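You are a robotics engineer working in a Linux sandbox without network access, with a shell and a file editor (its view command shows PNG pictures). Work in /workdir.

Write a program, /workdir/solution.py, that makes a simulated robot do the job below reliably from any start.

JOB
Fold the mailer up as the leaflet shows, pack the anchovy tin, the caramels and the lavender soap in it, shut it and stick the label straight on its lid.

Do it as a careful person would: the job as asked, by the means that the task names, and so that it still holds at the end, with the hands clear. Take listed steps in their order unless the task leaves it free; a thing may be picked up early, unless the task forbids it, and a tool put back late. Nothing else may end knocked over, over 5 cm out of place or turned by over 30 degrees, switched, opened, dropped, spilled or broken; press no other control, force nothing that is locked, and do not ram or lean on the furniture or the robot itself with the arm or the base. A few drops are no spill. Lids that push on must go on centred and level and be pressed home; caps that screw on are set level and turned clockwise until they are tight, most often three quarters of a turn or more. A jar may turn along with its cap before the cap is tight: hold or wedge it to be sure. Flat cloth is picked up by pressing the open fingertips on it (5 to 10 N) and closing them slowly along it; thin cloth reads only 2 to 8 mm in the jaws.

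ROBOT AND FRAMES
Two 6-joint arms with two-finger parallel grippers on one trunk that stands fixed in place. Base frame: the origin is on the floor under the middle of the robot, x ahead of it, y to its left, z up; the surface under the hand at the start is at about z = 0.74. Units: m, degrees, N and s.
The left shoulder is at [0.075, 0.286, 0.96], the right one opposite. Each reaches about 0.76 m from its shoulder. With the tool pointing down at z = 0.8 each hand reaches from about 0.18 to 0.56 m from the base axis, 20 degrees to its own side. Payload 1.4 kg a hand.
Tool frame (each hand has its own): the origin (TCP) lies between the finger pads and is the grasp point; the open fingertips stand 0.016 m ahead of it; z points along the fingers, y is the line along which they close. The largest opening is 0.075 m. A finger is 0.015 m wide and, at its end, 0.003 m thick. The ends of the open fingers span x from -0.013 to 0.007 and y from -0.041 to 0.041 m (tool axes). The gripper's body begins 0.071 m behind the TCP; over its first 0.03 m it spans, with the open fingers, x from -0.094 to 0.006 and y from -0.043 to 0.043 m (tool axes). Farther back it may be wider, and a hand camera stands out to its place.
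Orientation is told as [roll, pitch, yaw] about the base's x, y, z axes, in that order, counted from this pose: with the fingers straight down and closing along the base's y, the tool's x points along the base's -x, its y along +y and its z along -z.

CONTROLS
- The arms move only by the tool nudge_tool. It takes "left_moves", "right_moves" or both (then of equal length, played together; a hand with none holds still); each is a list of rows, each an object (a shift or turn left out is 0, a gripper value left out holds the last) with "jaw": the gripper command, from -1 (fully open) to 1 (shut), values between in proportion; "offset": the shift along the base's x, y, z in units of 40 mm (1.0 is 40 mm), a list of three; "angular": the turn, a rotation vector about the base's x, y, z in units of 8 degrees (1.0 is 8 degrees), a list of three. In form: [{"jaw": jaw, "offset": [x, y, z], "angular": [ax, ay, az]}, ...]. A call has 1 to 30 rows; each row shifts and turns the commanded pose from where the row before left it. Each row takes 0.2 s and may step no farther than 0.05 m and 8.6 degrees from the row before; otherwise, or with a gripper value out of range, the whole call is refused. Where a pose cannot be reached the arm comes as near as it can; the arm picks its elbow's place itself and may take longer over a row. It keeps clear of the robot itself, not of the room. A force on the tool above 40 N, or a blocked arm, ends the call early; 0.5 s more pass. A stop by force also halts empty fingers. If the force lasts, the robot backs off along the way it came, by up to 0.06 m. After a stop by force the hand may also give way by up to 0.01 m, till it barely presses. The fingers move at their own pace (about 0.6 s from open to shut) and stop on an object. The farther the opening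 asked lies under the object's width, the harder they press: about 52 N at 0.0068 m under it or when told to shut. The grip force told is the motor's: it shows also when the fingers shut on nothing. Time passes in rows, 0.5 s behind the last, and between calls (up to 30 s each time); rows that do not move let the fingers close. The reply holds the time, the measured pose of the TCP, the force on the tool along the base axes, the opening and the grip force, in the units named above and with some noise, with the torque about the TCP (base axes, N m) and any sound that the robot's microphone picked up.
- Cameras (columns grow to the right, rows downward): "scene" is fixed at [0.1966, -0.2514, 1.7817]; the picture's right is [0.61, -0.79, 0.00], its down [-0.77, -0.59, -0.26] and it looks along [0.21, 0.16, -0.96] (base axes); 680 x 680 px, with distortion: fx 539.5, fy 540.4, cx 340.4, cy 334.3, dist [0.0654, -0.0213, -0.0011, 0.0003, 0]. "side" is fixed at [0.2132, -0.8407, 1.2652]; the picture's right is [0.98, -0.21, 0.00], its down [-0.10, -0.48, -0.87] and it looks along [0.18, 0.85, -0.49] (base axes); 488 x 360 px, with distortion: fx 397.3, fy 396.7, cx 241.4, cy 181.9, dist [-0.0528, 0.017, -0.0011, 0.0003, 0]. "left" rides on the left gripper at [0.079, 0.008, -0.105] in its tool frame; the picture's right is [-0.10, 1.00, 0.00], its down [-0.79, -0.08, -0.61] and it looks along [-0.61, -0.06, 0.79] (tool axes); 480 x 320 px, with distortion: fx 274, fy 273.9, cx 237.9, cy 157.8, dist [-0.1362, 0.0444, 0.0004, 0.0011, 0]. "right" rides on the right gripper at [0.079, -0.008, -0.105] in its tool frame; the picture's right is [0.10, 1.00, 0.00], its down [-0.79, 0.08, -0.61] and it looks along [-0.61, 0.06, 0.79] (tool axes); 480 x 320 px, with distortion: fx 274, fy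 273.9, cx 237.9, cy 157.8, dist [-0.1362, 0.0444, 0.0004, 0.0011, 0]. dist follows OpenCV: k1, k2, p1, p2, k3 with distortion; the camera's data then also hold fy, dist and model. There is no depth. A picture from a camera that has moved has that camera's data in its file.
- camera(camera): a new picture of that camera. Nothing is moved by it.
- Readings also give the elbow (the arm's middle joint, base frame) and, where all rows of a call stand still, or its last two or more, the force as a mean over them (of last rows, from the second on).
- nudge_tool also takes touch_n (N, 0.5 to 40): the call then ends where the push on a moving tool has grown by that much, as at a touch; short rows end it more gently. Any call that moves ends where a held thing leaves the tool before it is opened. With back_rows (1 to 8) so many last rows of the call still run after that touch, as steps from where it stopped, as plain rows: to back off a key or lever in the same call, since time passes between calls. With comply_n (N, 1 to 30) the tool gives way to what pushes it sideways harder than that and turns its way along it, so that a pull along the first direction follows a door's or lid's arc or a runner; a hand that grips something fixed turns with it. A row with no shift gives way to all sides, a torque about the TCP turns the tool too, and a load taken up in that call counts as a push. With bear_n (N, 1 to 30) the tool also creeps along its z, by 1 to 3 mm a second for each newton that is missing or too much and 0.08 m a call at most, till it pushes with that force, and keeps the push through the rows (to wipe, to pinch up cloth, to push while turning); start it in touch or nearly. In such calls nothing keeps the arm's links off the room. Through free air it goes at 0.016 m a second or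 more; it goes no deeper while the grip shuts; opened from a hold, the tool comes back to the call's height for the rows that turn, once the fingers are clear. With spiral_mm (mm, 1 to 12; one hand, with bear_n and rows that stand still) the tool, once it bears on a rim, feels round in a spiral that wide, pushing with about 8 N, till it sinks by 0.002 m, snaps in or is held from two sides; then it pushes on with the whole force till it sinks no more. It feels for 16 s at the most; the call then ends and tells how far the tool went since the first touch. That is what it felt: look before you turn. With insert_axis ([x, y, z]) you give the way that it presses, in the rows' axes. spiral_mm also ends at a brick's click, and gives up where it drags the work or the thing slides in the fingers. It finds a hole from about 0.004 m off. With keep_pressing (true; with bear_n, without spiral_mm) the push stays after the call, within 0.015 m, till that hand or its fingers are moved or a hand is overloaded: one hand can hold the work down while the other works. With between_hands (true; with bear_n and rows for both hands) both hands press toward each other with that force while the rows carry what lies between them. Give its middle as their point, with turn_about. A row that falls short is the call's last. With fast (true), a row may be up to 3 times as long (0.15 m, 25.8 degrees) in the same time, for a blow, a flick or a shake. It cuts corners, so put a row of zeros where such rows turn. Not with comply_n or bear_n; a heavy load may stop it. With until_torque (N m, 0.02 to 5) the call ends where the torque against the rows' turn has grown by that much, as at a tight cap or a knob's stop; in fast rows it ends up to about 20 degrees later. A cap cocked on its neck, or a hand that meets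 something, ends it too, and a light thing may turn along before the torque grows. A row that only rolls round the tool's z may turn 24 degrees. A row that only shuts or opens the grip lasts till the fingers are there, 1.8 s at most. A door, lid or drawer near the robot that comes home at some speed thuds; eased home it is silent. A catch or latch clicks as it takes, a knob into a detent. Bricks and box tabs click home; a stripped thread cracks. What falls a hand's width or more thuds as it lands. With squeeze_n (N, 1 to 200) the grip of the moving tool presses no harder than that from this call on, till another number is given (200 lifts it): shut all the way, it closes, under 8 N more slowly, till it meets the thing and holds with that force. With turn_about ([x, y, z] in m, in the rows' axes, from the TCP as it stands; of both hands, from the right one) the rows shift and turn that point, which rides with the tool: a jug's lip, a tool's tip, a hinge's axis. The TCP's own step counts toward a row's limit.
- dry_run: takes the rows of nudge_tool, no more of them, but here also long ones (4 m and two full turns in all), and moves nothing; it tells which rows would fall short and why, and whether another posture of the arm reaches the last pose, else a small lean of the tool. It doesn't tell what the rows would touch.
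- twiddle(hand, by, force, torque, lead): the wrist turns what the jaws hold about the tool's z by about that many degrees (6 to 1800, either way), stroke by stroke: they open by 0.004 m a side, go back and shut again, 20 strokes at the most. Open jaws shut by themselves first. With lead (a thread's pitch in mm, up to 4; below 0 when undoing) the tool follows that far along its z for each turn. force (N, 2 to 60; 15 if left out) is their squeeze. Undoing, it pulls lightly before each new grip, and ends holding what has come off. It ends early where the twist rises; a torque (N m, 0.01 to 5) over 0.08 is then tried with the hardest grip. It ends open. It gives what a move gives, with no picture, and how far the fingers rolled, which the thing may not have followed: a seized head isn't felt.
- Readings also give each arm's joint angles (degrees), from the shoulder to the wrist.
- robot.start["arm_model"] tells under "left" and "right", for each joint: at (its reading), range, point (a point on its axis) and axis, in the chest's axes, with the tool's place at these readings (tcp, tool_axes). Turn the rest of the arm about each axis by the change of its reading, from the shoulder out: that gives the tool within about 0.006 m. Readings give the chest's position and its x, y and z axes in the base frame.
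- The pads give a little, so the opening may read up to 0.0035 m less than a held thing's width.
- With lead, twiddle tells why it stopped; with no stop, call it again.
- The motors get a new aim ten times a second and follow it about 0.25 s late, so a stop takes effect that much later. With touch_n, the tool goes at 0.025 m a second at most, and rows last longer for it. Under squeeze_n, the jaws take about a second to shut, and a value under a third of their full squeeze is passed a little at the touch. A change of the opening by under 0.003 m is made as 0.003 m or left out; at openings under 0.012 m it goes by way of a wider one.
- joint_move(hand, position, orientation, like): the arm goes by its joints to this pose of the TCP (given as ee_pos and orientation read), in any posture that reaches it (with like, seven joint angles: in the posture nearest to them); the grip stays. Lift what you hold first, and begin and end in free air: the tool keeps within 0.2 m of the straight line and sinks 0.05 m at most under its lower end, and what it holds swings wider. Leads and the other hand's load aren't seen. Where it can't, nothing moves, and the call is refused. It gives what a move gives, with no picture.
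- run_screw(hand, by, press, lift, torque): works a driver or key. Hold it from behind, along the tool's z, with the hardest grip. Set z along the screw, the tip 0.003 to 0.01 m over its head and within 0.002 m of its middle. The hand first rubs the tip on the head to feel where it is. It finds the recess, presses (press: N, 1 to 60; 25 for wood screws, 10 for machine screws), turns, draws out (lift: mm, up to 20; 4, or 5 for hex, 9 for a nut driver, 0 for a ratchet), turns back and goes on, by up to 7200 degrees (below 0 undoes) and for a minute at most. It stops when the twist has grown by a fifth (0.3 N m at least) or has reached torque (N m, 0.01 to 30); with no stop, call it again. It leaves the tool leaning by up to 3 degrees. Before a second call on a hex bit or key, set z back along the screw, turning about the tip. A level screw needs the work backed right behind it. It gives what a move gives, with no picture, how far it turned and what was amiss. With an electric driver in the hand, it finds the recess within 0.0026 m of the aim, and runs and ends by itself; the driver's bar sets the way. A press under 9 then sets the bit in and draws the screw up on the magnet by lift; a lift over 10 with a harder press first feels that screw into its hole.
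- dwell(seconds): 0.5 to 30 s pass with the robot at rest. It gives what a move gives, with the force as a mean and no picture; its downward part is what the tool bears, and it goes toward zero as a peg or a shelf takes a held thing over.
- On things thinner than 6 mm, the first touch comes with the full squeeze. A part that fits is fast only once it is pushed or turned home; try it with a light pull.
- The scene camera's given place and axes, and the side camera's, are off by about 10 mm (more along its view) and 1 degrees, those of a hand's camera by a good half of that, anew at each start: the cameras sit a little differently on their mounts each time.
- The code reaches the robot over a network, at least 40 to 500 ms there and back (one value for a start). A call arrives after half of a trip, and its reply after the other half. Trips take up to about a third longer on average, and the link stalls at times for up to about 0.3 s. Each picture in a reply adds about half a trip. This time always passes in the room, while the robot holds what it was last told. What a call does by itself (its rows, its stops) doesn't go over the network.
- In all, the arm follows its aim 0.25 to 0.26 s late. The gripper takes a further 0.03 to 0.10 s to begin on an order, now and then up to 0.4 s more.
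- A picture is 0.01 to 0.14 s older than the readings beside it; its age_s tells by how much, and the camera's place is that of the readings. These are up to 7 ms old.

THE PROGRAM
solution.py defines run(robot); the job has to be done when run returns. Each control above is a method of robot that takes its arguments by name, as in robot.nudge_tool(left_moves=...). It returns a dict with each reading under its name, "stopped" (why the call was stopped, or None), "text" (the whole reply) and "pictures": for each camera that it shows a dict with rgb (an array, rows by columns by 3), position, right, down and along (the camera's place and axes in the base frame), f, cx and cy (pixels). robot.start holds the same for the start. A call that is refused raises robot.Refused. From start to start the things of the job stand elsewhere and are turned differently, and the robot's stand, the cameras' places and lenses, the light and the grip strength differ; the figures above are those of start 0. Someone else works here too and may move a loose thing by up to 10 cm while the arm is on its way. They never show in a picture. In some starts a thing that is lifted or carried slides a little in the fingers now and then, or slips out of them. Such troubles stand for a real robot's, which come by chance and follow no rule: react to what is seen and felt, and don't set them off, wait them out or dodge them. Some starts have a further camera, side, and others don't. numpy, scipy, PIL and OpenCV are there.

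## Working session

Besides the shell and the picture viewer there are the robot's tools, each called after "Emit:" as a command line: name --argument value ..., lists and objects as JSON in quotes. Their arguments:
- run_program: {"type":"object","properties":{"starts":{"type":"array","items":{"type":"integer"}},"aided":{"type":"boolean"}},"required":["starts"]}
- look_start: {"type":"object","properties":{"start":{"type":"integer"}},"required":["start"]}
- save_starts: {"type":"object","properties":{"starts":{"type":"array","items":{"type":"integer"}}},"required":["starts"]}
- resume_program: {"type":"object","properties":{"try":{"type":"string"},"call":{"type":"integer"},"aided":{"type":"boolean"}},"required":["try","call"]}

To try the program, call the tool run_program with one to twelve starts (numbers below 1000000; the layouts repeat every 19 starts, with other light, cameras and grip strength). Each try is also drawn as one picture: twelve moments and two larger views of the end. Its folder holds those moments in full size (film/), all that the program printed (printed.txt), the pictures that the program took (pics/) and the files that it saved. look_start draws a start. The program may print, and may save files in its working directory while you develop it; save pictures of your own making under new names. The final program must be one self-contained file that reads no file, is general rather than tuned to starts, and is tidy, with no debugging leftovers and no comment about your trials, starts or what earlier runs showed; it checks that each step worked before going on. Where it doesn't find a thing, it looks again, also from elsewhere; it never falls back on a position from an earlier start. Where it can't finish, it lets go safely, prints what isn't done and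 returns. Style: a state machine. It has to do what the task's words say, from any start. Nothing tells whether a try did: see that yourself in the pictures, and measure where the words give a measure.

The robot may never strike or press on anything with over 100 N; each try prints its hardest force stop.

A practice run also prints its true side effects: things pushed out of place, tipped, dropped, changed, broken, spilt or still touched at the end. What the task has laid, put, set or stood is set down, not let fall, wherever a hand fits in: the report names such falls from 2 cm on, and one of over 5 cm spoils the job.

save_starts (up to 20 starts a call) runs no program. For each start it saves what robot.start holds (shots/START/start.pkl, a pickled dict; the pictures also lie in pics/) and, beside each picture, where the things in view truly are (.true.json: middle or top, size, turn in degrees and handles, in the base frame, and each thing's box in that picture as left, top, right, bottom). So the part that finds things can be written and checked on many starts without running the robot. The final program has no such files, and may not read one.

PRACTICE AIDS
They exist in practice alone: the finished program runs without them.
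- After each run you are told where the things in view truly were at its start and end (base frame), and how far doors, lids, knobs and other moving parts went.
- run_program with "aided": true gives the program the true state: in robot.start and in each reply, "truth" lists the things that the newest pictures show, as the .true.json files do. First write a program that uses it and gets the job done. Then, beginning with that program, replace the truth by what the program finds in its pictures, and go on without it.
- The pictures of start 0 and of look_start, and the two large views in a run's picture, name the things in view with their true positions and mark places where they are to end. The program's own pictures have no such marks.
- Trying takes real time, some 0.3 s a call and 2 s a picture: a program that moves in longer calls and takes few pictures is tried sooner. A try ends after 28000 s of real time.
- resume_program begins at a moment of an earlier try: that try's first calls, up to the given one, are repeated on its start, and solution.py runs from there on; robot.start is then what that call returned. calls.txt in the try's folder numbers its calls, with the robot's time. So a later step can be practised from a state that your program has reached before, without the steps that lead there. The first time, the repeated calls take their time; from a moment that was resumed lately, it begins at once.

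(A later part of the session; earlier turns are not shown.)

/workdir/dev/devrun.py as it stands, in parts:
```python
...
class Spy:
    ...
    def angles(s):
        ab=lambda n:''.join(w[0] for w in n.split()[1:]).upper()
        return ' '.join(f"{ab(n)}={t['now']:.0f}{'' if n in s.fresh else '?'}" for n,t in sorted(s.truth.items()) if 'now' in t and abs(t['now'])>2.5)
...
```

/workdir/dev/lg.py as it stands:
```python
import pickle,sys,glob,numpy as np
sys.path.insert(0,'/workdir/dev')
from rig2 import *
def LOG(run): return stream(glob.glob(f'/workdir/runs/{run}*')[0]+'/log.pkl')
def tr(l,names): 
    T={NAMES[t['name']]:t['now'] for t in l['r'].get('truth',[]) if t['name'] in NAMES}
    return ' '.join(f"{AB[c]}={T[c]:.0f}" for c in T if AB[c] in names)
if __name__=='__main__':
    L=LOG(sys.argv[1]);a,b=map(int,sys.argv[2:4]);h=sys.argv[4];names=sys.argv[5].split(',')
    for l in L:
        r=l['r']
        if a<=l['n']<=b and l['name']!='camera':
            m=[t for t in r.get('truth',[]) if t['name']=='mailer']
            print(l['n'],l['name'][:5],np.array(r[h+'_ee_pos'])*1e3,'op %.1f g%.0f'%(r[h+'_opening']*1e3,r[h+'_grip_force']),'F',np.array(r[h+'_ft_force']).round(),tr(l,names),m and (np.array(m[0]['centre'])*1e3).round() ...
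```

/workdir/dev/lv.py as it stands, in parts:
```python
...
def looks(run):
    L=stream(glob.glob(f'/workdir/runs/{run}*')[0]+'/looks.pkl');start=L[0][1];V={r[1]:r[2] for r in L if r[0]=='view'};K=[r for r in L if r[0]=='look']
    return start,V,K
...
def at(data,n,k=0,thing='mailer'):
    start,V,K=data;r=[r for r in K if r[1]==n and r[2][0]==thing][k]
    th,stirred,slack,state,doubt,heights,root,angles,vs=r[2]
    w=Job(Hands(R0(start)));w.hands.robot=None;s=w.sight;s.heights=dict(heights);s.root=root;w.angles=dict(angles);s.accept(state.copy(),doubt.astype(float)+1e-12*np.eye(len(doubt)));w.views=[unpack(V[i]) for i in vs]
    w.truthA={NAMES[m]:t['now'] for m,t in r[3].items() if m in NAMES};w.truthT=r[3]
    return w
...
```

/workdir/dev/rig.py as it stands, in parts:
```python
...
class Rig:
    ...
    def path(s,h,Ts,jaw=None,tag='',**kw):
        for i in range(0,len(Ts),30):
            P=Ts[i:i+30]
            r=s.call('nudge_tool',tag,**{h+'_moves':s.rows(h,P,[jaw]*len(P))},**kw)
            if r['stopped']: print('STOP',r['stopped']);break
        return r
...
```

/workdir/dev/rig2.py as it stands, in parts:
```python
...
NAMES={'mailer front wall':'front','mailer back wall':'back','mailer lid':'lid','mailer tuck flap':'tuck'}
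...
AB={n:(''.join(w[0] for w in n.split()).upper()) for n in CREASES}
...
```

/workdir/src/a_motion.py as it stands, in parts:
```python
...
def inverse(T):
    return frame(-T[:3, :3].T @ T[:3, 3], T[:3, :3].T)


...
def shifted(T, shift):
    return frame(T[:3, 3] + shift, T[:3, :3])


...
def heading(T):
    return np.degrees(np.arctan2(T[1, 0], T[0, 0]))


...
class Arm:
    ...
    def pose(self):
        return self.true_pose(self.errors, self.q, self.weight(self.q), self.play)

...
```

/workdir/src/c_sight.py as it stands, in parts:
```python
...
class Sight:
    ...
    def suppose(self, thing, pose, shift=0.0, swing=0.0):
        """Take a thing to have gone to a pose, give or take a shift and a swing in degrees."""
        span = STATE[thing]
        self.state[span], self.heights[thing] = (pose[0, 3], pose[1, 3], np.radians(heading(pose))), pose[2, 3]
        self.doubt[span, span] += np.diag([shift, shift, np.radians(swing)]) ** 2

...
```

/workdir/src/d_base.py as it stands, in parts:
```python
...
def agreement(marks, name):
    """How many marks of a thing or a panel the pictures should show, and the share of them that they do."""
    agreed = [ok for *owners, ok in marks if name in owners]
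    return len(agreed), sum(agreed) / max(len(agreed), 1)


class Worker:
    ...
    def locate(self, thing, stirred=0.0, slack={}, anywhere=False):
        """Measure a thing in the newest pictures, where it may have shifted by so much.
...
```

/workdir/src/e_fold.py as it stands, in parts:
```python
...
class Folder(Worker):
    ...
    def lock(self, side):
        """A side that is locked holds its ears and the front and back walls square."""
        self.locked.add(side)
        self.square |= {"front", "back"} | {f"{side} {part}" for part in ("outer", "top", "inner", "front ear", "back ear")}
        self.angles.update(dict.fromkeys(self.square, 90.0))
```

```bash
cd /workdir; for s in 2 3 0 8 9; do echo "## $s"; awk '/== stick the label/{n++} n==1' runs/095_start$s/trace.txt | grep -v "locate mailer\|^---\|room" | cut -c1-150 | head -16; done
```

```text
## 2
  [1101] == stick the label on (50, -15)
  [1105] locate feeder 69 0.97
  [1105] SEE feeder  532 -212 y-22.4 err -20 10 0.6 0.1s
  [1109] pinched 0.0005 r [ 141.4 -180.4   85.2] miss [ -3.    0.4 -12.2] felt [ 1.7 -0.4 -3.6]
  [1114] peeled 0.16666666666666666 r [ 141.9 -180.4  162.5] miss [-1.6 -0.1  2.5] felt [-0.3  0.3  0.4]
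  [1119] SEE mailer  386 -6 y-6.5 err -21 7 0.5 L=86(91) 0.2s
  [1133] SEE mailer  385 -6 y-6.5 err -21 7 0.5 L=86(91) T=88(88) 0.3s
  [1133] locate label 0 0.00
  [1133] search label 0.26
  [1133] SEE label UNSEEN 383 -26 y-6.5 err -20 9 0.5 0.4s
  !! the label isn't on the lid ['drive', 'advance', 'working', 'stick_label', 'expect']
While working: the label isn't on the lid
  [1143] SEE mailer  385 -6 y-6.5 err -21 7 0.5 L=86(91) 0.3s
  [1143] SEE mailer  385 -6 y-6.6 err -21 7 0.4 L=86(91) 0.3s
## 3
  [1341] == stick the label on (50, -15)
  [1345] locate feeder 65 0.94
  [1345] SEE feeder  493 -374 y-12.0 err -25 3 -0.0 0.1s
  [1350] pinched 0.0004 r [ 111.3 -363.7   86.2] miss [ -4.1   2.  -13.2] felt [ 5.5 -2.6 -6.8]
  [1355] peeled 0.011111111111111112 r [ 110.2 -363.   162.4] miss [-1.1  1.1  2.6] felt [-0.3  0.5  0.4]
  [1360] SEE mailer  385 2 y-4.7 err -24 0 0.3 L=88(80) T=89(98) LT=90(94) LI=90(85) 0.2s
  [1374] search mailer 0.84
  [1374] SEE mailer  352 -3 y-11.3 err -24 -0 0.7 LW=100(96) LT=90(94) LI=90(85) 1.5s
  [1374] locate label 0 0.00
  [1374] search label 0.30
  [1374] SEE label UNSEEN 348 -23 y-11.3 err -27 3 -1.3 0.4s
  !! the label isn't on the lid ['drive', 'advance', 'working', 'stick_label', 'expect']
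While working: the label isn't on the lid
  [1384] SEE mailer  352 -3 y-11.3 err -24 0 0.7 LW=100(96) LT=90(94) LI=90(85) 0.3s
  [1384] SEE mailer  352 -3 y-11.3 err -24 0 0.7 LW=100(96) LT=90(94) LI=90(85) 0.3s
  [1384] station for 1 steps
## 0
  [1034] == stick the label on (35, -45)
  [1038] locate feeder 62 0.97
  [1038] SEE feeder  452 -354 y22.2 err -17 3 0.2 0.1s
  [1043] pinched 0.0002 r [  25.1 -279.5   93.8] miss [ -2.1   2.3 -20.8] felt [ 7.2 -5.4 -8.9]
  [1048] peeled 0.030612244897959183 r [  25.8 -276.5  166.1] miss [-1.   0.1 -1.1] felt [ 1.2 -0.6 -0.8]
   [1050] >> right hand out of reach, approached as far as the arm can: row 9 (row 9: the arm would meet the other arm; short by 0.007 m and 1.0 degre
  [1053] SEE mailer  398 -91 y0.5 err -18 1 0.5 LW=82(89) LI=90(86) 0.2s
  [1067] search mailer 0.68
  [1067] SEE mailer  378 -83 y9.5 err -18 2 0.5 L=95(91) LI=90(86) 1.4s
  [1067] locate label 101 0.70
  [1067] search label 0.25
  [1067] SEE label  387 -98 y7.7 err -18 1 0.7 0.4s
  [1071] SEE mailer  377 -84 y9.5 err -19 1 0.5 L=95(91) LW=82(89) LI=90(86) 0.2s
  [1096] SEE mailer  377 -83 y9.4 err -19 2 0.4 L=95(91) LW=82(89) LI=90(86) 0.3s
  [1096] SEE mailer  377 -83 y9.4 err -19 2 0.4 L=96(91) LW=82(89) LI=90(86) 0.3s
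The mailer is folded, packed, shut and labelled.
## 8
  [1209] == stick the label on (50, -15)
  [1213] locate feeder 66 0.95
  [1213] SEE feeder  547 -225 y-12.6 err -18 4 0.4 0.1s
  [1217] pinched 0.0006 r [ 152.5 -216.8   84.7] miss [ -3.3   0.2 -11.7] felt [ 2.7 -0.7 -3.8]
  [1222] peeled 0.026785714285714284 r [ 150.3 -220.1  159.9] miss [0.9 3.  5.1] felt [-0.5  0.8  0.9]
  [1227] SEE mailer  371 1 y-1.2 err -18 1 -0.2 LI=90(86) 0.2s
  [1241] search mailer 0.82
  [1241] SEE mailer  356 -2 y-4.4 err -17 2 0.6 LI=90(86) 1.5s
  [1241] locate label 153 0.78
  [1241] SEE label  355 -24 y-4.4 err -17 2 -0.4 0.1s
  [1246] SEE mailer  356 -2 y-4.5 err -17 2 0.5 L=95(91) LI=90(86) 0.2s
  [1271] SEE mailer  356 -2 y-4.6 err -17 2 0.4 L=96(91) LI=90(86) 0.3s
  [1271] SEE mailer  356 -2 y-4.6 err -17 2 0.4 L=96(91) LI=90(86) 0.3s
The mailer is folded, packed, shut and labelled.
END None 1271 3774s 16:14 BW=91 FW=89 LBE=90? LFE=90? LIW=86 LLW=95 LOW=90 LWT=94 L=91 RBE=90? RFE=90? RIW=87 RLW=90 ROW=90 RWT=93 TF=88 | 373 -4 741 
cpu 170s mem 217MB
## 9
  [998] == stick the label on (50, -15)
  [1002] locate feeder 68 0.97
  [1002] SEE feeder  620 -278 y25.2 err -10 3 0.2 0.1s
  [1005] pinched 0.0002 r [ 216.8 -275.6   87.2] miss [ -6.8  -0.7 -14.2] felt [ 6.4 -0.4 -6.6]
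  [1010] peeled 0.1509433962264151 r [ 215.1 -276.2  162.8] miss [-3.3  0.8  2.2] felt [-5.5  0.3  3.3]
  [1015] SEE mailer  392 -8 y-2.0 err -12 0 1.0 L=95(91) LI=90(86) 0.2s
  [1029] search mailer 0.89
  [1029] SEE mailer  379 -10 y-3.1 err -25 -2 -0.1 L=96(91) LI=90(86) 1.4s
  [1029] locate label 134 0.73
  [1029] SEE label  380 -30 y-1.5 err -12 -0 0.5 0.1s
  [1034] SEE mailer  378 -9 y-3.0 err -26 -1 -0.0 L=96(91) LI=90(86) 0.2s
  [1059] SEE mailer  379 -10 y-3.2 err -25 -2 -0.2 L=96(91) LI=90(86) 0.3s
  [1059] SEE mailer  379 -10 y-3.2 err -25 -2 -0.2 L=96(91) LI=90(86) 0.3s
The mailer is folded, packed, shut and labelled.
END None 1059 2979s 16:01 BW=91 FW=89 LBE=90? LFE=90? LIW=86 LLW=95 LOW=90 LWT=93 L=91 RBE=90? RFE=90? RIW=87 RLW=89 ROW=90 RWT=93 TF=88 | 404 -8 741 
cpu 105s mem 201MB
```

```bash
cd /workdir; cat dev/rl.sh; ls dev; grep -l "looks.pkl" dev/*.py
```

```text
#!/bin/bash
cd /workdir; r=$(ls runs | tail -1); echo $r $(date +%H:%M); grep -E "drawn|pressed|pinched|rolled|SEE mailer|!!|Error" runs/$r/trace.txt | cut -c1-130
python dev/lg.py $r $1 $2 ${3:-right} ${4:-RT,RI,RO,F,B} 2>&1 | cut -c1-125
__pycache__
aid.py
all19.sh
an1.py
an2.py
an3.py
an4.py
an5.py
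an6.py
an7.py
b1.sh
blk.py
blk2.py
body.py
brief.sh
cal5.pkl
cal5.py
check.py
clk.py
clk2.py
clr.py
coll.py
coll2.py
crop.py
devrun.py
dry.py
dry2.py
ears.py
ed.py
exp_walls.py
facts.py
goods.py
goods2.py
hh.pkl
hhfit.pkl
kin.py
lay.py
lay2.py
lg.py
lib_dev.py
lk.py
lk_old.py
logv.py
lv.py
mk19.py
mkpairs.py
mont.py
o_back.py
o_ear.py
o_hold.py
o_hold2.py
o_label.py
o_r.py
o_tuck.py
o_tuck2.py
o_wing.py
opt.py
ov.py
pairs.pkl
pry.py
reg.py
reh.py
res.sh
rig.py
rig2.py
rl.sh
show.sh
smoke.py
st.py
t1.py
t10.py
t11.py
t12.py
t13.py
t14.py
t15.py
t16.py
t17.py
t18.py
t2.py
t20.py
t21.py
t22.py
t23.py
t3.py
t30.py
t31.py
t32.py
t33.py
t34.py
t4.py
t40.py
t41.py
t42.py
t5.py
t50.py
t51.py
t52.py
t6.py
t60.py
t61.py
t62.py
t63.py
t7.py
t8.py
t9.py
tab.py
tipd.py
v1.py
v2.py
v3.py
vis0.py
w19.pkl
wl.py
dev/blk.py
dev/blk2.py
dev/body.py
dev/lv.py
dev/rig2.py
```

```bash
cd /workdir; cat dev/lv.py; cat dev/blk.py; cat dev/blk2.py
```

```text
"""Offline: rebuild a worker at a logged look."""
from rig2 import *
import glob
class R0:
    def __init__(s,st): s.start=st;s.n=0
def looks(run):
    L=stream(glob.glob(f'/workdir/runs/{run}*')[0]+'/looks.pkl');start=L[0][1];V={r[1]:r[2] for r in L if r[0]=='view'};K=[r for r in L if r[0]=='look']
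    return start,V,K
def unpack(v):
    v=copy.copy(v);v.rgb=cv2.imdecode(v.rgb,1).astype(np.float32)/150;v.hidden=cv2.imdecode(v.hidden,0).astype(np.float32);v.shades={};return v
def at(data,n,k=0,thing='mailer'):
    start,V,K=data;r=[r for r in K if r[1]==n and r[2][0]==thing][k]
    th,stirred,slack,state,doubt,heights,root,angles,vs=r[2]
    w=Job(Hands(R0(start)));w.hands.robot=None;s=w.sight;s.heights=dict(heights);s.root=root;w.angles=dict(angles);s.accept(state.copy(),doubt.astype(float)+1e-12*np.eye(len(doubt)));w.views=[unpack(V[i]) for i in vs]
    w.truthA={NAMES[m]:t['now'] for m,t in r[3].items() if m in NAMES};w.truthT=r[3]
    return w
def draw(w,path,things=('mailer',),zoom=2,crop=True):
    w.tell_creases();s=w.sight;ims=[]
    for v in w.views:
        im=np.clip(v.rgb*190,0,255).astype(np.uint8)[...,::-1];im=cv2.resize(im,None,fx=zoom,fy=zoom,interpolation=cv2.INTER_CUBIC);P=[]
        for m in s.all_marks([v],s.state,lambda p:p.thing in things):
            ok=np.isfinite(s.misses(m,s.state,1.5+2*m['noise']))
            for p,o in zip(m['pixels'],ok): cv2.circle(im,tuple(np.int32((p+0.5)*zoom)),2,(0,255,0) if o else (0,0,255),-1);P.append(p*zoom)
        if crop and P:
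            c=np.mean(P,0).astype(int);im=np.pad(im,((300,300),(300,300),(0,0)))[c[1]+300-220:c[1]+300+220,c[0]+300-260:c[0]+300+260]
        else: im=cv2.resize(im,(520,440))
        ims.append(im)
    while len(ims)%2: ims.append(ims[0]*0)
    cv2.imwrite(path,np.vstack([np.hstack(ims[i:i+2]) for i in range(0,len(ims),2)]))
"""Reconstruct the commanded pose and compare with the measured, to learn the criterion of 'blocked'."""
from lg import *
from scipy.spatial.transform import Rotation as Ro
def pose(r,h): return frame(r[h+'_ee_pos'],Ro.from_euler('xyz',r[h+'_orientation'],degrees=True).as_matrix()@DOWN)
rows=[]
for run in sorted(glob.glob('/workdir/runs/'+sys.argv[1]+'*')):
    L=stream(run+'/log.pkl');st=stream(run+'/looks.pkl');st=st[0][1] if st[0][0]=='start' else st[0][0]
    C={h:pose(st,h) for h in HANDS};A={h:Arm(h,st) for h in HANDS};prev=st
    for l in L:
        r=l['r']
        if l['name']=='joint_move': C[l['kw']['hand']]=frame(l['kw']['position'],Ro.from_euler('xyz',l['kw']['orientation'],degrees=True).as_matrix()@DOWN)
        if l['name']!='nudge_tool': continue
        stop=r['stopped'];m=re.search(r'row (\d+)',stop or '')
        for h in HANDS:
            rs=l['kw'].get(h+'_moves',[])
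            for x in rs[:int(m[1]) if m else 99]: C[h]=moved(C[h],np.r_[np.array(x['offset'])*.04,np.radians(np.array(x['angular'])*8)])
            blocked=bool(stop and 'blocked' in stop and h in stop)
            if rs and (blocked or not stop):
                P=pose(prev if blocked else r,h);g=gap(C[h],P);dq=np.degrees(A[h].posture(C[h])-A[h].posture(P))
                if length(g[:3])>0.09 or blocked: rows.append((blocked,length(g[:3])*1e3,np.degrees(length(g[3:])),dq,run[14:],l['n'],len(rs),np.round(r[h+'_ft_force']),np.degrees(A[h].posture(C[h]))))
        if stop: C={h:pose(r,h) for h in HANDS}
        prev=r
for b in rows:
    if b[0]: print('B %.0f %.0f'%b[1:3],*b[3:])
ok=[b for b in rows if not b[0]]
for j in (1,2,3,4):
    b=max(ok,key=lambda b:abs(b[3][j]));print('max joint',j,'%.0f %.0f'%b[1:3],*b[3:])
for b in sorted(ok,key=lambda b:-b[1])[:2]: print('ok %.0f %.0f'%b[1:3],*b[3:])
"""lead against force, for calls that ended with a long lead"""
from lg import *
from scipy.spatial.transform import Rotation as Ro
def pose(r,h): return frame(r[h+'_ee_pos'],Ro.from_euler('xyz',r[h+'_orientation'],degrees=True).as_matrix()@DOWN)
rows=[]
for run in sorted(glob.glob('/workdir/runs/'+sys.argv[1]+'*')):
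    L=stream(run+'/log.pkl');st=stream(run+'/looks.pkl');st=st[0][1] if st[0][0]=='start' else st[0][0]
    C={h:pose(st,h) for h in HANDS};prev=st
    for l in L:
        r=l['r']
        if l['name']=='joint_move': C[l['kw']['hand']]=frame(l['kw']['position'],Ro.from_euler('xyz',l['kw']['orientation'],degrees=True).as_matrix()@DOWN)
        if l['name']!='nudge_tool': continue
        stop=r['stopped'];m=re.search(r'row (\d+)',stop or '')
        for h in HANDS:
            rs=l['kw'].get(h+'_moves',[]);C0=C[h]
            for x in rs[:int(m[1]) if m else 99]: C[h]=moved(C[h],np.r_[np.array(x['offset'])*.04,np.radians(np.array(x['angular'])*8)])
            blocked=bool(stop and 'blocked' in stop and h in stop)
            if rs and (blocked or not stop):
                P=pose(prev if blocked else r,h);g=gap(C[h],P);F=np.array((prev if blocked else r)[h+'_ft_force'])
                rows.append((blocked,length(g[:3])*1e3,length(F),length(gap(C[h],C0)[:3])*1e3,length(gap(pose(r,h),pose(prev,h))[:3])*1e3,len(rs),length(gap(C0,pose(prev,h))[:3])*1e3,run[18:],l['n']))
        if stop: C={h:pose(r,h) for h in HANDS}
        prev=r
print('lead force cmdmove handmove rows leadbefore')
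for b in sorted(rows,key=lambda b:b[1]):
    if b[0] or b[1]>80 and b[2]<19: print('B' if b[0] else ' ','%.0f %.0f %.0f %.0f %d %.0f'%b[1:7],*b[7:],end=' |')
```

```bash
cd /workdir/dev; cat > t70.py <<'E'
from lv import *
for run,ns in (('095_start10',(1128,1186)),('095_start11',(1061,)),('095_start9',(998,1029,1059)),('095_start2',(1101,1133)),('095_start3',(1341,1374)),('095_start8',(1209,1241,1271)),('095_start0',(1034,1067,1096)),('095_start7',(1265,))):
    D=looks(run);N=[r[1] for r in D[2] if r[2][0]=='mailer']
    for n in ns:
        n=min(N,key=lambda k:abs(k-n));w=at(D,n)
        for h in HANDS: w.lock(h)
        shut={'lid':91.2,'tuck':88.0,'left wing':92.0,'right wing':92.0};w.square|=set(shut);w.angles.update(shut)
        sh=w.locate('mailer',0.005);T=w.truthT['mailer'];P=w.box
        s=f"{run[4:]} {n} L={w.truthA['lid']:.0f} share {sh:.2f} err %.0f %.0f "%tuple((P[:2,3]-T['centre'][:2])*1e3)+' '.join('%s %d %.2f'%(c,*agreement(w.marks,c)) for c in('lid','right top','left top','front'))
        if 'label' in w.truthT and w.truthT['label']['centre'][2]<.81:
            w.sight.suppose('label',w.box@shifted(LABEL_PLACE,.001*UP));q=w.locate('label',.004);L=inverse(w.box)@w.sight.pose('label');s+=' label %.2f %.0f %.0f y%.0f'%(q,*L[:2,3]*1e3,heading(L))
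        print(s)
E
python3 t70.py
```

```text
start10 1128 L=80 share 0.91 err -14 4 lid 72 0.99 right top 28 0.71 left top 39 0.62 front 89 0.99
start10 1186 L=80 share 0.91 err -15 3 lid 74 0.99 right top 28 0.75 left top 38 0.61 front 89 0.99
start11 1061 L=80 share 0.86 err 1 1 lid 77 1.00 right top 41 0.51 left top 14 0.43 front 176 0.87
start9 998 L=91 share 0.87 err -12 0 lid 70 0.96 right top 16 1.00 left top 28 1.00 front 133 0.74
start9 1029 L=91 share 0.88 err -25 -2 lid 78 0.99 right top 11 1.00 left top 13 1.00 front 115 0.71 label 0.73 2 -21 y2
start9 1059 L=91 share 0.89 err -25 -2 lid 58 1.00 right top 18 1.00 left top 28 1.00 front 132 0.73 label 0.66 2 -21 y2
start2 1101 L=91 share 0.86 err -21 7 lid 66 1.00 right top 14 1.00 left top 32 1.00 front 172 0.70
start2 1133 L=91 share 0.91 err -21 7 lid 84 1.00 right top 4 1.00 left top 26 1.00 front 126 0.79 label 0.75 -1 -23 y1
start3 1341 L=80 share 0.93 err -24 1 lid 76 1.00 right top 28 0.75 left top 14 0.43 front 102 0.94
start3 1374 L=91 share 0.79 err -24 -0 lid 77 1.00 right top 15 1.00 left top 2 0.50 front 116 0.75 label 0.79 3 -21 y1
start8 1209 L=91 share 0.90 err -17 2 lid 67 0.96 right top 28 1.00 left top 28 1.00 front 134 0.81
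start8 1241 L=91 share 0.91 err -17 2 lid 83 1.00 right top 21 1.00 left top 22 0.95 front 81 0.77 label 0.78 1 -22 y0
start8 1271 L=91 share 0.91 err -17 2 lid 62 1.00 right top 28 1.00 left top 27 0.96 front 131 0.81 label 0.72 1 -22 y0
start0 1034 L=91 share 0.88 err -18 2 lid 53 1.00 right top 14 1.00 left top 28 1.00 front 156 0.75
start0 1067 L=91 share 0.88 err -18 2 lid 56 0.91 right top 14 1.00 left top 9 1.00 front 102 0.77 label 0.71 6 -15 y-2
start0 1096 L=91 share 0.89 err -19 2 lid 50 0.98 right top 14 1.00 left top 28 1.00 front 142 0.76 label 0.70 6 -16 y-1
start7 1267 L=79 share 0.84 err -10 -2 lid 0 0.00 right top 0 0.00 left top 12 1.00 front 24 0.54/workdir/src/c_sight.py:365: RuntimeWarning: divide by zero encountered in divide
  shape = np.where(shape > 0, 0.5 / (shape > 0).sum(), shape * 0.5 / (shape < 0).sum()).astype(np.float32)
```

```bash
cd /workdir; for s in 3 7; do echo "## $s"; awk '/== shut the lid/{n++} n==1' runs/095_start$s/trace.txt | grep -v "locate\|^---\|room" | cut -c1-150 | head -20 | tail -14; done; cat > dev/lid.py <<'E'
import sys; sys.path.insert(0,'/workdir/dev')
from lg import *
for run in sys.argv[1:]:
    L=LOG(run);T={};last='';print('##',run)
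    for l in L:
        for t in l['r'].get('truth',[]): T[t['name']]=t
        A={AB[NAMES[n]]:t['now'] for n,t in T.items() if n in NAMES}
        if A.get('L',0)>60 and l['name']!='camera':
            s=' '.join('%s=%.0f'%(k,A[k]) for k in('L','T','LW','RW'))
            if s!=last: print(l['n'],s,'F',np.round(l['r']['right_ft_force']),end=' | ');last=s
    print()
E
python3 dev/lid.py 095_start{3,7,10,11,9,0,8,2}
```

```text
## 3
  [1325] forked [30, 104, 34, 24, 0] 0.0378 r [ -4.9  11.1 140.4] miss [0.5 3.9 2.1] felt [ 0.4  1.1 -4.1]
  [1326] forked [45, 105, 34, 26, 0] 0.0378 r [-20.9  11.1 124.6] miss [-0.6  3.9 -2.1] felt [ 1.8  2.3 -6. ]
  [1327] forked [56, 110, 34, 27, 0] 0.0376 r [-33.8   9.7 103.6] miss [4.6 5.3 1.8] felt [ 3.4  2.4 -5. ]
  [1328] forked [69, 110, 33, 27, 0] 0.0376 r [-39.2  11.9  77.9] miss [3.  3.1 7.1] felt [ 1.1  0.2 -1.3]
  [1329] forked [73, 75, 27, 26, 0] 0.0439 r [-37.9  14.4  84.2] miss [-7.8  0.6 -0.3] felt [-2.3 -0.2 -2.1]
  [1330] forked [81, 25, 22, 25, 0] 0.0469 r [-42.5  14.3  80.4] miss [-10.    0.7  -1.5] felt [-2.1  0.3 -2.1]
  [1331] forked [91, -8, 22, 24, 0] 0.0466 r [-42.5  14.1  80.2] miss [-12.    0.9 -14.6] felt [ -0.1   3.5 -11. ]
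  [1341] SEE mailer  385 3 y-4.8 err -24 1 0.2 L=93(80) T=90(98) LT=90(94) LI=90(85) 0.3s
  [1341] scan lid 93 88 23
  [1341] SEE mailer  385 3 y-4.8 err -24 1 0.2 L=88(80) T=90(98) LT=90(94) LI=90(85) 0.3s
  [1341] == stick the label on (50, -15)
  [1345] SEE feeder  493 -374 y-12.0 err -25 3 -0.0 0.1s
  [1350] pinched 0.0004 r [ 111.3 -363.7   86.2] miss [ -4.1   2.  -13.2] felt [ 5.5 -2.6 -6.8]
  [1355] peeled 0.011111111111111112 r [ 110.2 -363.   162.4] miss [-1.1  1.1  2.6] felt [-0.3  0.5  0.4]
## 7
  [1215] forked [30, 104, 34, 24, 0] 0.0382 r [ -4.8  12.7 137.3] miss [0.4 2.3 5.2] felt [ 0.2  0.4 -3.6]
  [1216] forked [45, 105, 34, 26, 0] 0.0381 r [-23.7  12.6 116.9] miss [2.2 2.4 5.6] felt [ 0.5 -0.1 -2.2]
  [1217] forked [56, 110, 34, 27, 0] 0.0382 r [-33.7  11.9  96.8] miss [4.5 3.1 8.6] felt [ 1.6  0.4 -2.7]
   [1218] STOPPED stopped in row 3 (right hand): the held thing left the tool; the commanded pose is now the measured one
   [1220] STOPPED stopped in row 1 (right hand): the held thing left the tool; the commanded pose is now the measured one
  [1221] forked [69, 110, 33, 27, 0] 0.0372 r [-37.6  13.3  77.2] miss [1.4 1.7 7.8] felt [ 1.3  0.2 -3. ]
  [1222] forked [73, 75, 27, 26, 0] 0.0433 r [-38.5  15.9  79.4] miss [-7.2 -0.9  4.5] felt [-1.8 -0.1 -2.7]
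  [1223] forked [81, 25, 22, 25, 0] 0.0464 r [-43.5  15.8  80.2] miss [-9.  -0.8 -1.3] felt [-1.6  1.  -3.8]
  [1224] forked [91, -8, 22, 24, 0] 0.0461 r [-43.4  15.8  80.6] miss [-11.1  -0.8 -15.1] felt [ -0.4   4.1 -12.7]
  [1234] SEE mailer  387 12 y-15.3 err -9 -1 -0.3 L=93(80) T=90(98) 0.3s
  [1234] scan lid 93 80 -11
  [1234] SEE mailer  387 12 y-15.3 err -9 -1 -0.3 L=93(80) T=90(98) 0.3s
  [1234] station for 1 steps
  [1234] to [395. -10.] 12 in 6
## 095_start3
1328 L=74 T=107 LW=96 RW=95 F [-1.  0.  4.] | 1329 L=72 T=102 LW=96 RW=95 F [-2. -3.  2.] | 1330 L=79 T=99 LW=96 RW=95 F [-3. -3.  2.] | 1331 L=79 T=98 LW=96 RW=95 F [-7. -6. 14.] | 1332 L=80 T=98 LW=99 RW=95 F [-5. -4. 14.] | 1334 L=80 T=98 LW=98 RW=95 F [-1.  1. -4.] | 1335 L=80 T=98 LW=97 RW=95 F [-1.  0. -4.] | 1366 L=91 T=88 LW=97 RW=95 F [1. 0. 4.] | 1367 L=92 T=88 LW=97 RW=95 F [-2. -1. -3.] | 1368 L=91 T=88 LW=96 RW=95 F [ 2.  6. -3.] | 
## 095_start7
1217 L=61 T=108 LW=92 RW=91 F [-1.  0.  6.] | 1218 L=72 T=106 LW=92 RW=91 F [-1.  0.  1.] | 1219 L=73 T=106 LW=92 RW=91 F [-1. -0.  5.] | 1220 L=74 T=102 LW=92 RW=91 F [-0. -0.  1.] | 1222 L=75 T=101 LW=92 RW=91 F [-1. -1. -1.] | 1223 L=79 T=99 LW=92 RW=91 F [-5. -5.  5.] | 1225 L=80 T=98 LW=95 RW=91 F [-6. -7. 15.] | 1242 L=80 T=98 LW=96 RW=91 F [ 1. -8. 14.] | 1243 L=79 T=98 LW=96 RW=91 F [-11.   3.   8.] | 1252 L=79 T=98 LW=92 RW=91 F [ 7.  1. -2.] | 1268 L=92 T=88 LW=92 RW=91 F [-5. -1. 19.] | 
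## 095_start10
1113 L=72 T=102 LW=92 RW=89 F [-1. -0.  1.] | 1114 L=73 T=102 LW=92 RW=89 F [-1.  0.  4.] | 1115 L=76 T=103 LW=92 RW=89 F [0. 0. 5.] | 1116 L=72 T=101 LW=92 RW=89 F [-3. -4.  2.] | 1117 L=79 T=98 LW=92 RW=89 F [-4. -4.  4.] | 1119 L=80 T=98 LW=92 RW=89 F [-6. -6. 15.] | 1120 L=80 T=97 LW=92 RW=89 F [-5. -6. 11.] | 1121 L=80 T=98 LW=92 RW=89 F [-0. -0. -4.] | 1146 L=80 T=97 LW=92 RW=89 F [-5. -4.  6.] | 1177 L=81 T=96 LW=92 RW=89 F [-7. -6. 17.] | 1179 L=80 T=97 LW=92 RW=89 F [ 2.  2. -3.] | 1204 L=81 T=97 LW=91 RW=89 F [-7. -6. 17.] | 1206 L=80 T=97 LW=91 RW=89 F [-0.  0. -4.] | 
## 095_start11
1048 L=75 T=109 LW=92 RW=91 F [-2. -1.  7.] | 1049 L=71 T=102 LW=92 RW=91 F [-3. -3.  3.] | 1050 L=78 T=99 LW=92 RW=91 F [-5. -4.  6.] | 1051 L=79 T=99 LW=92 RW=91 F [-7. -6. 17.] | 1052 L=80 T=98 LW=92 RW=91 F [-5. -6. 15.] | 1085 L=79 T=98 LW=92 RW=91 F [ 5.  4. -2.] | 1087 L=79 T=99 LW=92 RW=91 F [-1.  0. -4.] | 
## 095_start9
985 L=75 T=120 LW=95 RW=89 F [-0. -1.  6.] | 986 L=72 T=102 LW=95 RW=89 F [-3. -3.  2.] | 987 L=82 T=96 LW=95 RW=89 F [-3. -3.  2.] | 988 L=91 T=88 LW=95 RW=89 F [-6. -4. 10.] | 
## 095_start0
1020 L=72 T=109 LW=88 RW=96 F [-0.  0.  2.] | 1022 L=68 T=104 LW=89 RW=96 F [-2. -1.  2.] | 1023 L=80 T=98 LW=89 RW=96 F [-3. -0.  2.] | 1024 L=91 T=88 LW=89 RW=96 F [-4. -0.  6.] | 
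## 095_start8
1195 L=74 T=106 LW=95 RW=90 F [-1. -1.  2.] | 1197 L=75 T=101 LW=95 RW=90 F [-3. -3.  2.] | 1198 L=85 T=94 LW=95 RW=90 F [-3. -3.  2.] | 1199 L=91 T=88 LW=95 RW=90 F [-6. -3.  9.] | 
## 095_start2
1087 L=75 T=109 LW=89 RW=94 F [-1. -0.  1.] | 1088 L=75 T=108 LW=89 RW=94 F [-1.  0.  6.] | 1089 L=75 T=101 LW=89 RW=94 F [-3. -4.  3.] | 1090 L=85 T=94 LW=89 RW=94 F [-4. -2.  2.] | 1091 L=91 T=88 LW=89 RW=94 F [-6. -5. 10.] | 
```

```bash
cd /workdir/dev; python3 blk2.py 095; echo; python3 blk.py 095 | cut -c1-200; for s in 4; do awk '/== crease/{n++} n==1' ../runs/095_start$s/trace.txt | grep -v "locate\|^---" | cut -c1-150 | head -20; done;  awk '/== crease/{n++} n>=1' ../runs/095_start1/trace.txt | grep -v "locate\|^---" | cut -c1-150 | head -60
```

```text
lead force cmdmove handmove rows leadbefore
  80 9 26 33 7 86 start3 308 |  80 12 10 4 3 74 start0 204 |  80 11 36 37 7 81 start7 161 |  81 9 26 3 7 67 start7 160 |  81 10 7 5 3 79 start8 156 |  81 9 33 36 7 84 start11 114 |  81 10 8 2 2 75 start11 145 |  82 10 10 4 3 75 start3 456 |  82 10 9 0 2 74 start9 145 |  82 8 4 0 2 79 start3 339 |  82 9 3 2 2 81 start11 146 |  83 10 8 3 2 77 start7 194 |  83 8 6 3 3 80 start3 399 |  83 10 7 4 3 79 start1 274 |  83 8 23 10 7 78 start8 113 |  83 10 9 2 2 76 start6 130 |  83 10 5 1 2 79 start8 147 |  83 5 21 0 4 63 start13 108 |  84 11 11 15 7 88 start7 596 |  84 10 4 4 3 84 start7 197 |  84 10 36 38 7 86 start9 111 |  84 11 6 5 3 83 start7 195 |  84 11 7 8 3 84 start7 196 |  84 9 27 8 7 79 start11 112 |  84 9 38 39 7 84 start11 113 |  84 8 29 4 7 71 start1 238 |  84 11 3 2 2 83 start1 275 |  85 19 28 3 5 60 start2 825 |  85 9 27 7 7 77 start3 306 |  85 19 35 5 3 115 start9 152 |  85 9 26 2 7 70 start7 594 |  85 10 3 1 2 83 start3 400 |  86 10 39 35 7 83 start8 114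 |  86 10 38 37 7 84 start1 239 |  86 9 7 4 3 82 start3 340 |  86 8 25 6 7 74 start9 110 |  86 11 8 4 3 82 start9 146 |  86 9 38 37 7 85 start3 307 |B 86 15 36 7 7 66 start4 317 |  86 10 7 3 3 82 start11 147 |  87 11 2 2 2 86 start3 341 |  87 12 7 4 3 83 start8 148 |  87 10 6 3 3 83 start6 131 |  87 10 3 4 2 87 start6 132 |  87 11 4 7 3 90 start10 150 |  88 12 11 3 3 80 start0 205 |  88 11 17 16 7 85 start7 595 |  88 11 3 1 2 86 start9 147 |B 88 14 29 3 7 71 start1 205 |  88 10 3 2 2 86 start11 148 |B 89 11 36 7 7 69 start4 355 |B 89 17 30 4 7 73 start4 431 |  89 11 3 2 2 88 start0 206 |B 89 14 33 5 7 71 start4 393 |  89 10 6 4 3 87 start6 133 |  89 11 15 4 3 78 start10 146 |  89 11 4 1 2 87 start8 149 |  90 11 5 4 3 88 start11 149 |  90 11 7 4 3 87 start3 342 |  90 12 4 5 3 91 start10 149 |  90 11 3 1 2 88 start9 148 |  91 11 6 5 3 89 start6 134 |  91 12 4 5 3 92 start9 151 |  91 10 3 5 3 93 start10 148 |  91 12 4 5 3 92 start8 151 |B 91 11 7 4 3 84 start1 276 |  92 11 4 5 3 92 start9 150 |  92 11 6 3 3 89 start8 150 |  92 10 6 4 3 90 start11 150 |B 92 10 7 5 3 85 start3 401 |  92 12 6 4 3 90 start9 149 |  92 19 37 3 3 125 start0 207 |  93 10 7 4 2 89 start10 147 |B 95 11 6 5 3 90 start3 343 |  96 3 83 69 7 100 start13 178 |  97 2 24 2 4 105 start13 82 |  97 4 27 28 3 96 start13 182 |  98 4 27 29 3 98 start13 87 |  98 3 87 76 7 97 start13 83 |  100 2 24 1 4 116 start13 177 |  100 18 25 4 3 121 start8 152 |  104 19 70 3 3 38 start10 180 |  105 6 21 0 4 83 start13 109 |  106 5 34 0 9 74 start13 79 |  117 4 42 0 9 80 start13 174 |  119 4 84 69 7 121 start13 116 |  120 3 28 29 3 120 start13 120 |  121 4 26 1 4 136 start13 115 |  136 4 40 5 9 105 start13 112 |
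B 88 15 [-0.9 -3.5 -3.6 -7.6  2.6 -2.1] 095_start1 205 7 [-0.  0. -1.] [ 58.3  41.6  88.5  22.1  80.9 -75.9]
B 91 14 [-0.9 -3.9 -4.  -6.3  0.6 -1.6] 095_start1 276 3 [-0.  1.  0.] [ 58.1  28.4 111.1  -5.6  80.7 -69.3]
B 95 16 [ 0.5 -3.4 -4.9 -7.2 -0.6 -0.6] 095_start3 343 3 [1. 0. 0.] [ 41.7  24.2 116.4  -0.6  63.2 -94.3]
B 92 16 [ 0.6 -3.3 -4.4 -7.4 -0.9 -0.9] 095_start3 401 3 [ 0. -0. -1.] [ 41.2  24.7 114.9   1.5  62.5 -96. ]
B 86 15 [-0.6 -4.2 -2.8 -7.1  1.  -1.9] 095_start4 317 7 [-0.  1. -0.] [ 59.9  46.7  76.7  29.3  80.  -84.5]
B 89 15 [-0.7 -4.3 -2.9 -7.1  1.5 -2. ] 095_start4 355 7 [ 0. -0. -0.] [ 59.2  47.   76.   29.9  79.4 -85.9]
B 89 15 [-0.9 -4.  -3.2 -7.2  1.8 -2.4] 095_start4 393 7 [-0.  1. -0.] [ 58.9  47.4  75.6  29.7  79.3 -86.7]
B 89 15 [-1.  -3.9 -3.1 -7.4  1.7 -2.2] 095_start4 431 7 [-1.  1. -0.] [ 58.7  47.6  75.5  29.8  79.  -87.2]
max joint 1 117 17 [ 0.7  8.9  3.2  4.2  7.8 -1.6] 095_start9 104 3 [-3. -4. 27.] [ 21.2  62.3  87.8  25.7  62.3 -29.4]
max joint 2 119 44 [ 27.6   6.7 -15.3  33.3  16.2  71.6] 095_start13 116 7 [-1.  0. -4.] [ 73.5  25.7 109.2  45.1 110.7 152.5]
max joint 3 136 46 [ 29.4   7.8 -14.3  36.4  13.3  73.9] 095_start13 112 9 [ 2. -1.  3.] [ 75.7  38.8 113.6  33.3 107.7 154.5]
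max joint 4 98 40 [24.5  0.9 -8.2 19.5 24.8 60.9] 095_start13 83 7 [-1.  0. -3.] [ 68.5  19.8 115.6  29.  113.3 128.7]
ok 136 46 [ 29.4   7.8 -14.3  36.4  13.3  73.9] 095_start13 112 9 [ 2. -1.  3.] [ 75.7  38.8 113.6  33.3 107.7 154.5]
ok 130 20 [ 0.   7.5  3.9  8.  -2.6  1.3] 095_start7 694 4 [-1. -1. 22.] [ 60.6  60.4  90.6  15.8  90.5 -41.4]
  [289] == crease the front and back walls ('right',)
  [290] room r 30
  [294] SEE mailer  364 190 y42.7 err 6 2 1.7 0.2s
  [295] room l 35
  [299] SEE mailer  364 190 y42.6 err 6 2 1.6 0.2s
  [303] down r [-134.7  -35.9    4.1] miss [ 5.9 -0.1 -4.1] felt [ 1.1  0.  -5.2]
  [305] edge r [-113.1  -37.7    5.2] miss [-7.7  1.7 -1.1] felt [ 7.2  0.3 -2.7]
  [308] down r [-122.6  -33.8    4.5] miss [-6.2 -2.2 -4.5] felt [-0.1 -0.2 -4.5]
  [310] edge r [-114.8  -37.6    5.2] miss [-6.   1.6 -0.6] felt [ 7.4  0.3 -4.4]
  [313] down r [-132.2  -34.7    4.2] miss [ 3.4 -1.3 -4.2] felt [ 1.  -0.  -5.5]
  [315] edge r [-127.8  -38.7    4.2] miss [7.  2.7 0. ] felt [ 9.2  0.5 -7.3]
   [317] STOPPED stopped in row 7 (right hand): the arm was blocked (hand on something outside); the commanded pose is now the measured one
  !! stopped in row 7 (right hand): the arm was blocked (hand on something outside); the commanded pose is now the measured one ['swing', 'follow', 'f
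While working: stopped in row 7 (right hand): the arm was blocked (hand on something outside); the commanded pose is now the measured one
  [324] room r 98
  [327] room l 58
  [332] SEE mailer  367 189 y43.1 err 6 1 1.1 0.3s
  [332] scan back -0 0 0
  [332] scan front 0 0 3
  [332] SEE mailer  367 190 y43.1 err 6 2 1.1 0.3s
  [187] == crease the front and back walls ('right',)
  [188] room r 18
  [192] SEE mailer  340 156 y35.8 err -12 -3 -0.2 0.2s
  [193] room l 34
  [197] SEE mailer  340 156 y35.8 err -12 -3 -0.2 0.2s
  [201] down r [-136.3  -37.7   -0.6] miss [7.5 1.7 0.6] felt [ 0.6  0.1 -3. ]
  [203] edge r [-115.4  -37.6   -0.1] miss [-5.4  1.6 -0.5] felt [ 7.5  0.3 -2.8]
   [205] STOPPED stopped in row 7 (right hand): the arm was blocked (hand on something outside); the commanded pose is now the measured one
  !! stopped in row 7 (right hand): the arm was blocked (hand on something outside); the commanded pose is now the measured one ['swing', 'follow', 'f
While working: stopped in row 7 (right hand): the arm was blocked (hand on something outside); the commanded pose is now the measured one
  [212] room r 111
  [215] room l 69
  [220] SEE mailer  341 155 y35.9 err -13 -3 -0.1 0.3s
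  [220] scan back -0 0 -0
  [220] scan front 0 0 -2
  [220] SEE mailer  341 155 y35.9 err -13 -3 -0.1 0.3s
  [220] SEE feeder  451 -121 y-30.1 err -13 0 -0.1 0.1s
  [220] SEE anchovy tin  351 576 y-3.4 err -10 -5 -0.4 0.1s
  [220] SEE caramels  485 543 y69.4 err -13 -5 0.4 0.1s
  [220] SEE lavender soap  332 -111 y28.1 err -11 1 0.1 0.1s
  [220] rooms [   0.3 -514.5]
  [220] station for 1 steps
  [220] == crease the front and back walls ('right',)
  [221] room r 19
  [225] SEE mailer  341 155 y35.9 err -13 -3 -0.1 0.2s
  [226] room l 35
  [230] SEE mailer  341 155 y35.9 err -13 -3 -0.1 0.2s
  [234] down r [-137.8  -39.1   -0.8] miss [9.  3.1 0.8] felt [ 0.9  0.3 -3.3]
  [236] edge r [-115.5  -37.6   -0.2] miss [-5.3  1.6 -0.6] felt [ 7.7  0.5 -3.2]
  [238] swing 4 force 0.5 r [-114.3  -37.4    4.5] miss [-6.3  1.4  5.8] felt [6.9 0.2 2.8]
  [239] swing 15 force 2.0 r [-109.8  -38.    40.9] miss [-5.3  2.   4.9] felt [6.9 0.1 2.8]
  [240] swing 26 force 2.0 r [-98.1 -38.2  75.2] miss [-4.4  2.2  4.4] felt [ 7.3  0.4 -0.2]
  [241] swing 38 force 2.0 r [-77.1 -38.6 109.9] miss [-6.5  2.6  0.3] felt [ 6.4  0.3 -2.6]
  [243] swing 29 force 0.0 r [-96.9 -40.2  78.1] miss [-2.6  4.2  7.6] felt [ 6.5  0.6 -1.4]
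  [244] swing 19 force 0.0 r [-105.6  -40.3   54.7] miss [-5.5  4.3  4.1] felt [ 6.8  0.7 -1.1]
  [245] swing 10 force 0.0 r [-110.7  -40.2   34.6] miss [-7.6  4.2 -4.1] felt [ 7.7  1.1 -3.3]
  [249] SEE mailer  342 155 y36.3 err -13 -3 0.3 B=10(9) 0.2s
  [249] scan back 10 8 -2
  [249] SEE mailer  342 155 y36.3 err -13 -3 0.3 0.2s
  [253] swing 17 force 1.0 r [-95.2 -25.1  43. ] miss [-11.1  -3.7  -5.6] felt [ 1.1 -0.6  1. ]
  [254] swing 25 force 0.6 r [-86.5 -25.4  63.5] miss [-11.2  -3.5  -3. ] felt [-1.  -1.2  2.3]
  [255] swing 33 force 0.2 r [-80.  -26.3  81.1] miss [-6.1 -2.6  1.2] felt [-1.  -1.   2.4]
  [256] swing 41 force 0.1 r [-75.4 -27.5  95.7] miss [ 3.9 -1.4  6.5] felt [-0.5 -0.9  2.5]
  [257] swing 41 force 0.5 r [-75.3 -27.6  96.4] miss [ 3.8 -1.3  5.8] felt [ 0.3 -0.7  2.2]
  [258] swing 41 force 0.8 r [-74.7 -27.7  97.2] miss [ 3.2 -1.2  5. ] felt [ 0.7 -0.5  2.1]
  [259] swing 48 force 1.1 r [-53.9 -27.5 119.5] miss [-0.4 -1.4  0.5] felt [ 0.1 -0.4  1.8]
  [260] swing 56 force 1.1 r [-35.4 -27.9 134. ] miss [ 0.5 -1.   1.3] felt [ 0.6 -0.2  1.4]
  [261] swing 64 force 1.2 r [-14.6 -28.4 146.4] miss [ 1.  -0.5  1.3] felt [ 0.9 -0.1  1.2]
  [262] swing 72 force 1.2 r [  6.6 -28.9 155.6] miss [0.6 0.1 0.7] felt [ 0.8 -0.1  1. ]
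  [263] held r [  7.2 -28.9 155.8] miss [0.  0.  0.5] felt [1.1 0.  0.7]
  [269] tipped r [-116.   -31.     1.2] miss [3.1 2.1 2.7] felt [0.1 0.1 0.4]
  [270] pressed r [-111.3  -33.2    5.7] miss [-0.3  2.6  2.9] felt [2.6 0.  2.5]
  [271] swing 24 force 2.5 r [-110.9  -33.9    6.7] miss [0.9 3.3 5.9] felt [ 1.8 -0.4  4.8]
  [272] swing 28 force 3.4 r [-110.5  -33.5    9.9] miss [2.2 3.  6.7] felt [ 2.4 -0.3  5.3]
  [273] swing 28 force 4.4 r [-110.   -33.5   10.9] miss [1.7 3.  5.6] felt [ 3.1 -0.2  5.7]
  [274] swing 32 force 5.3 r [-109.1  -32.9   14.4] miss [2.9 2.3 5.9] felt [ 3.2 -0.4  6.7]
  [275] swing 32 force 6.2 r [-108.8  -33.    16. ] miss [2.6 2.4 4.3] felt [4.8 0.1 5.9]
   [276] STOPPED stopped in row 3 (right hand): the arm was blocked (hand on something outside); the commanded pose is now the measured one
  !! stopped in row 3 (right hand): the arm was blocked (hand on something outside); the commanded pose is now the measured one ['swing', 'follow', 'f
While working: stopped in row 3 (right hand): the arm was blocked (hand on something outside); the commanded pose is now the measured one
```

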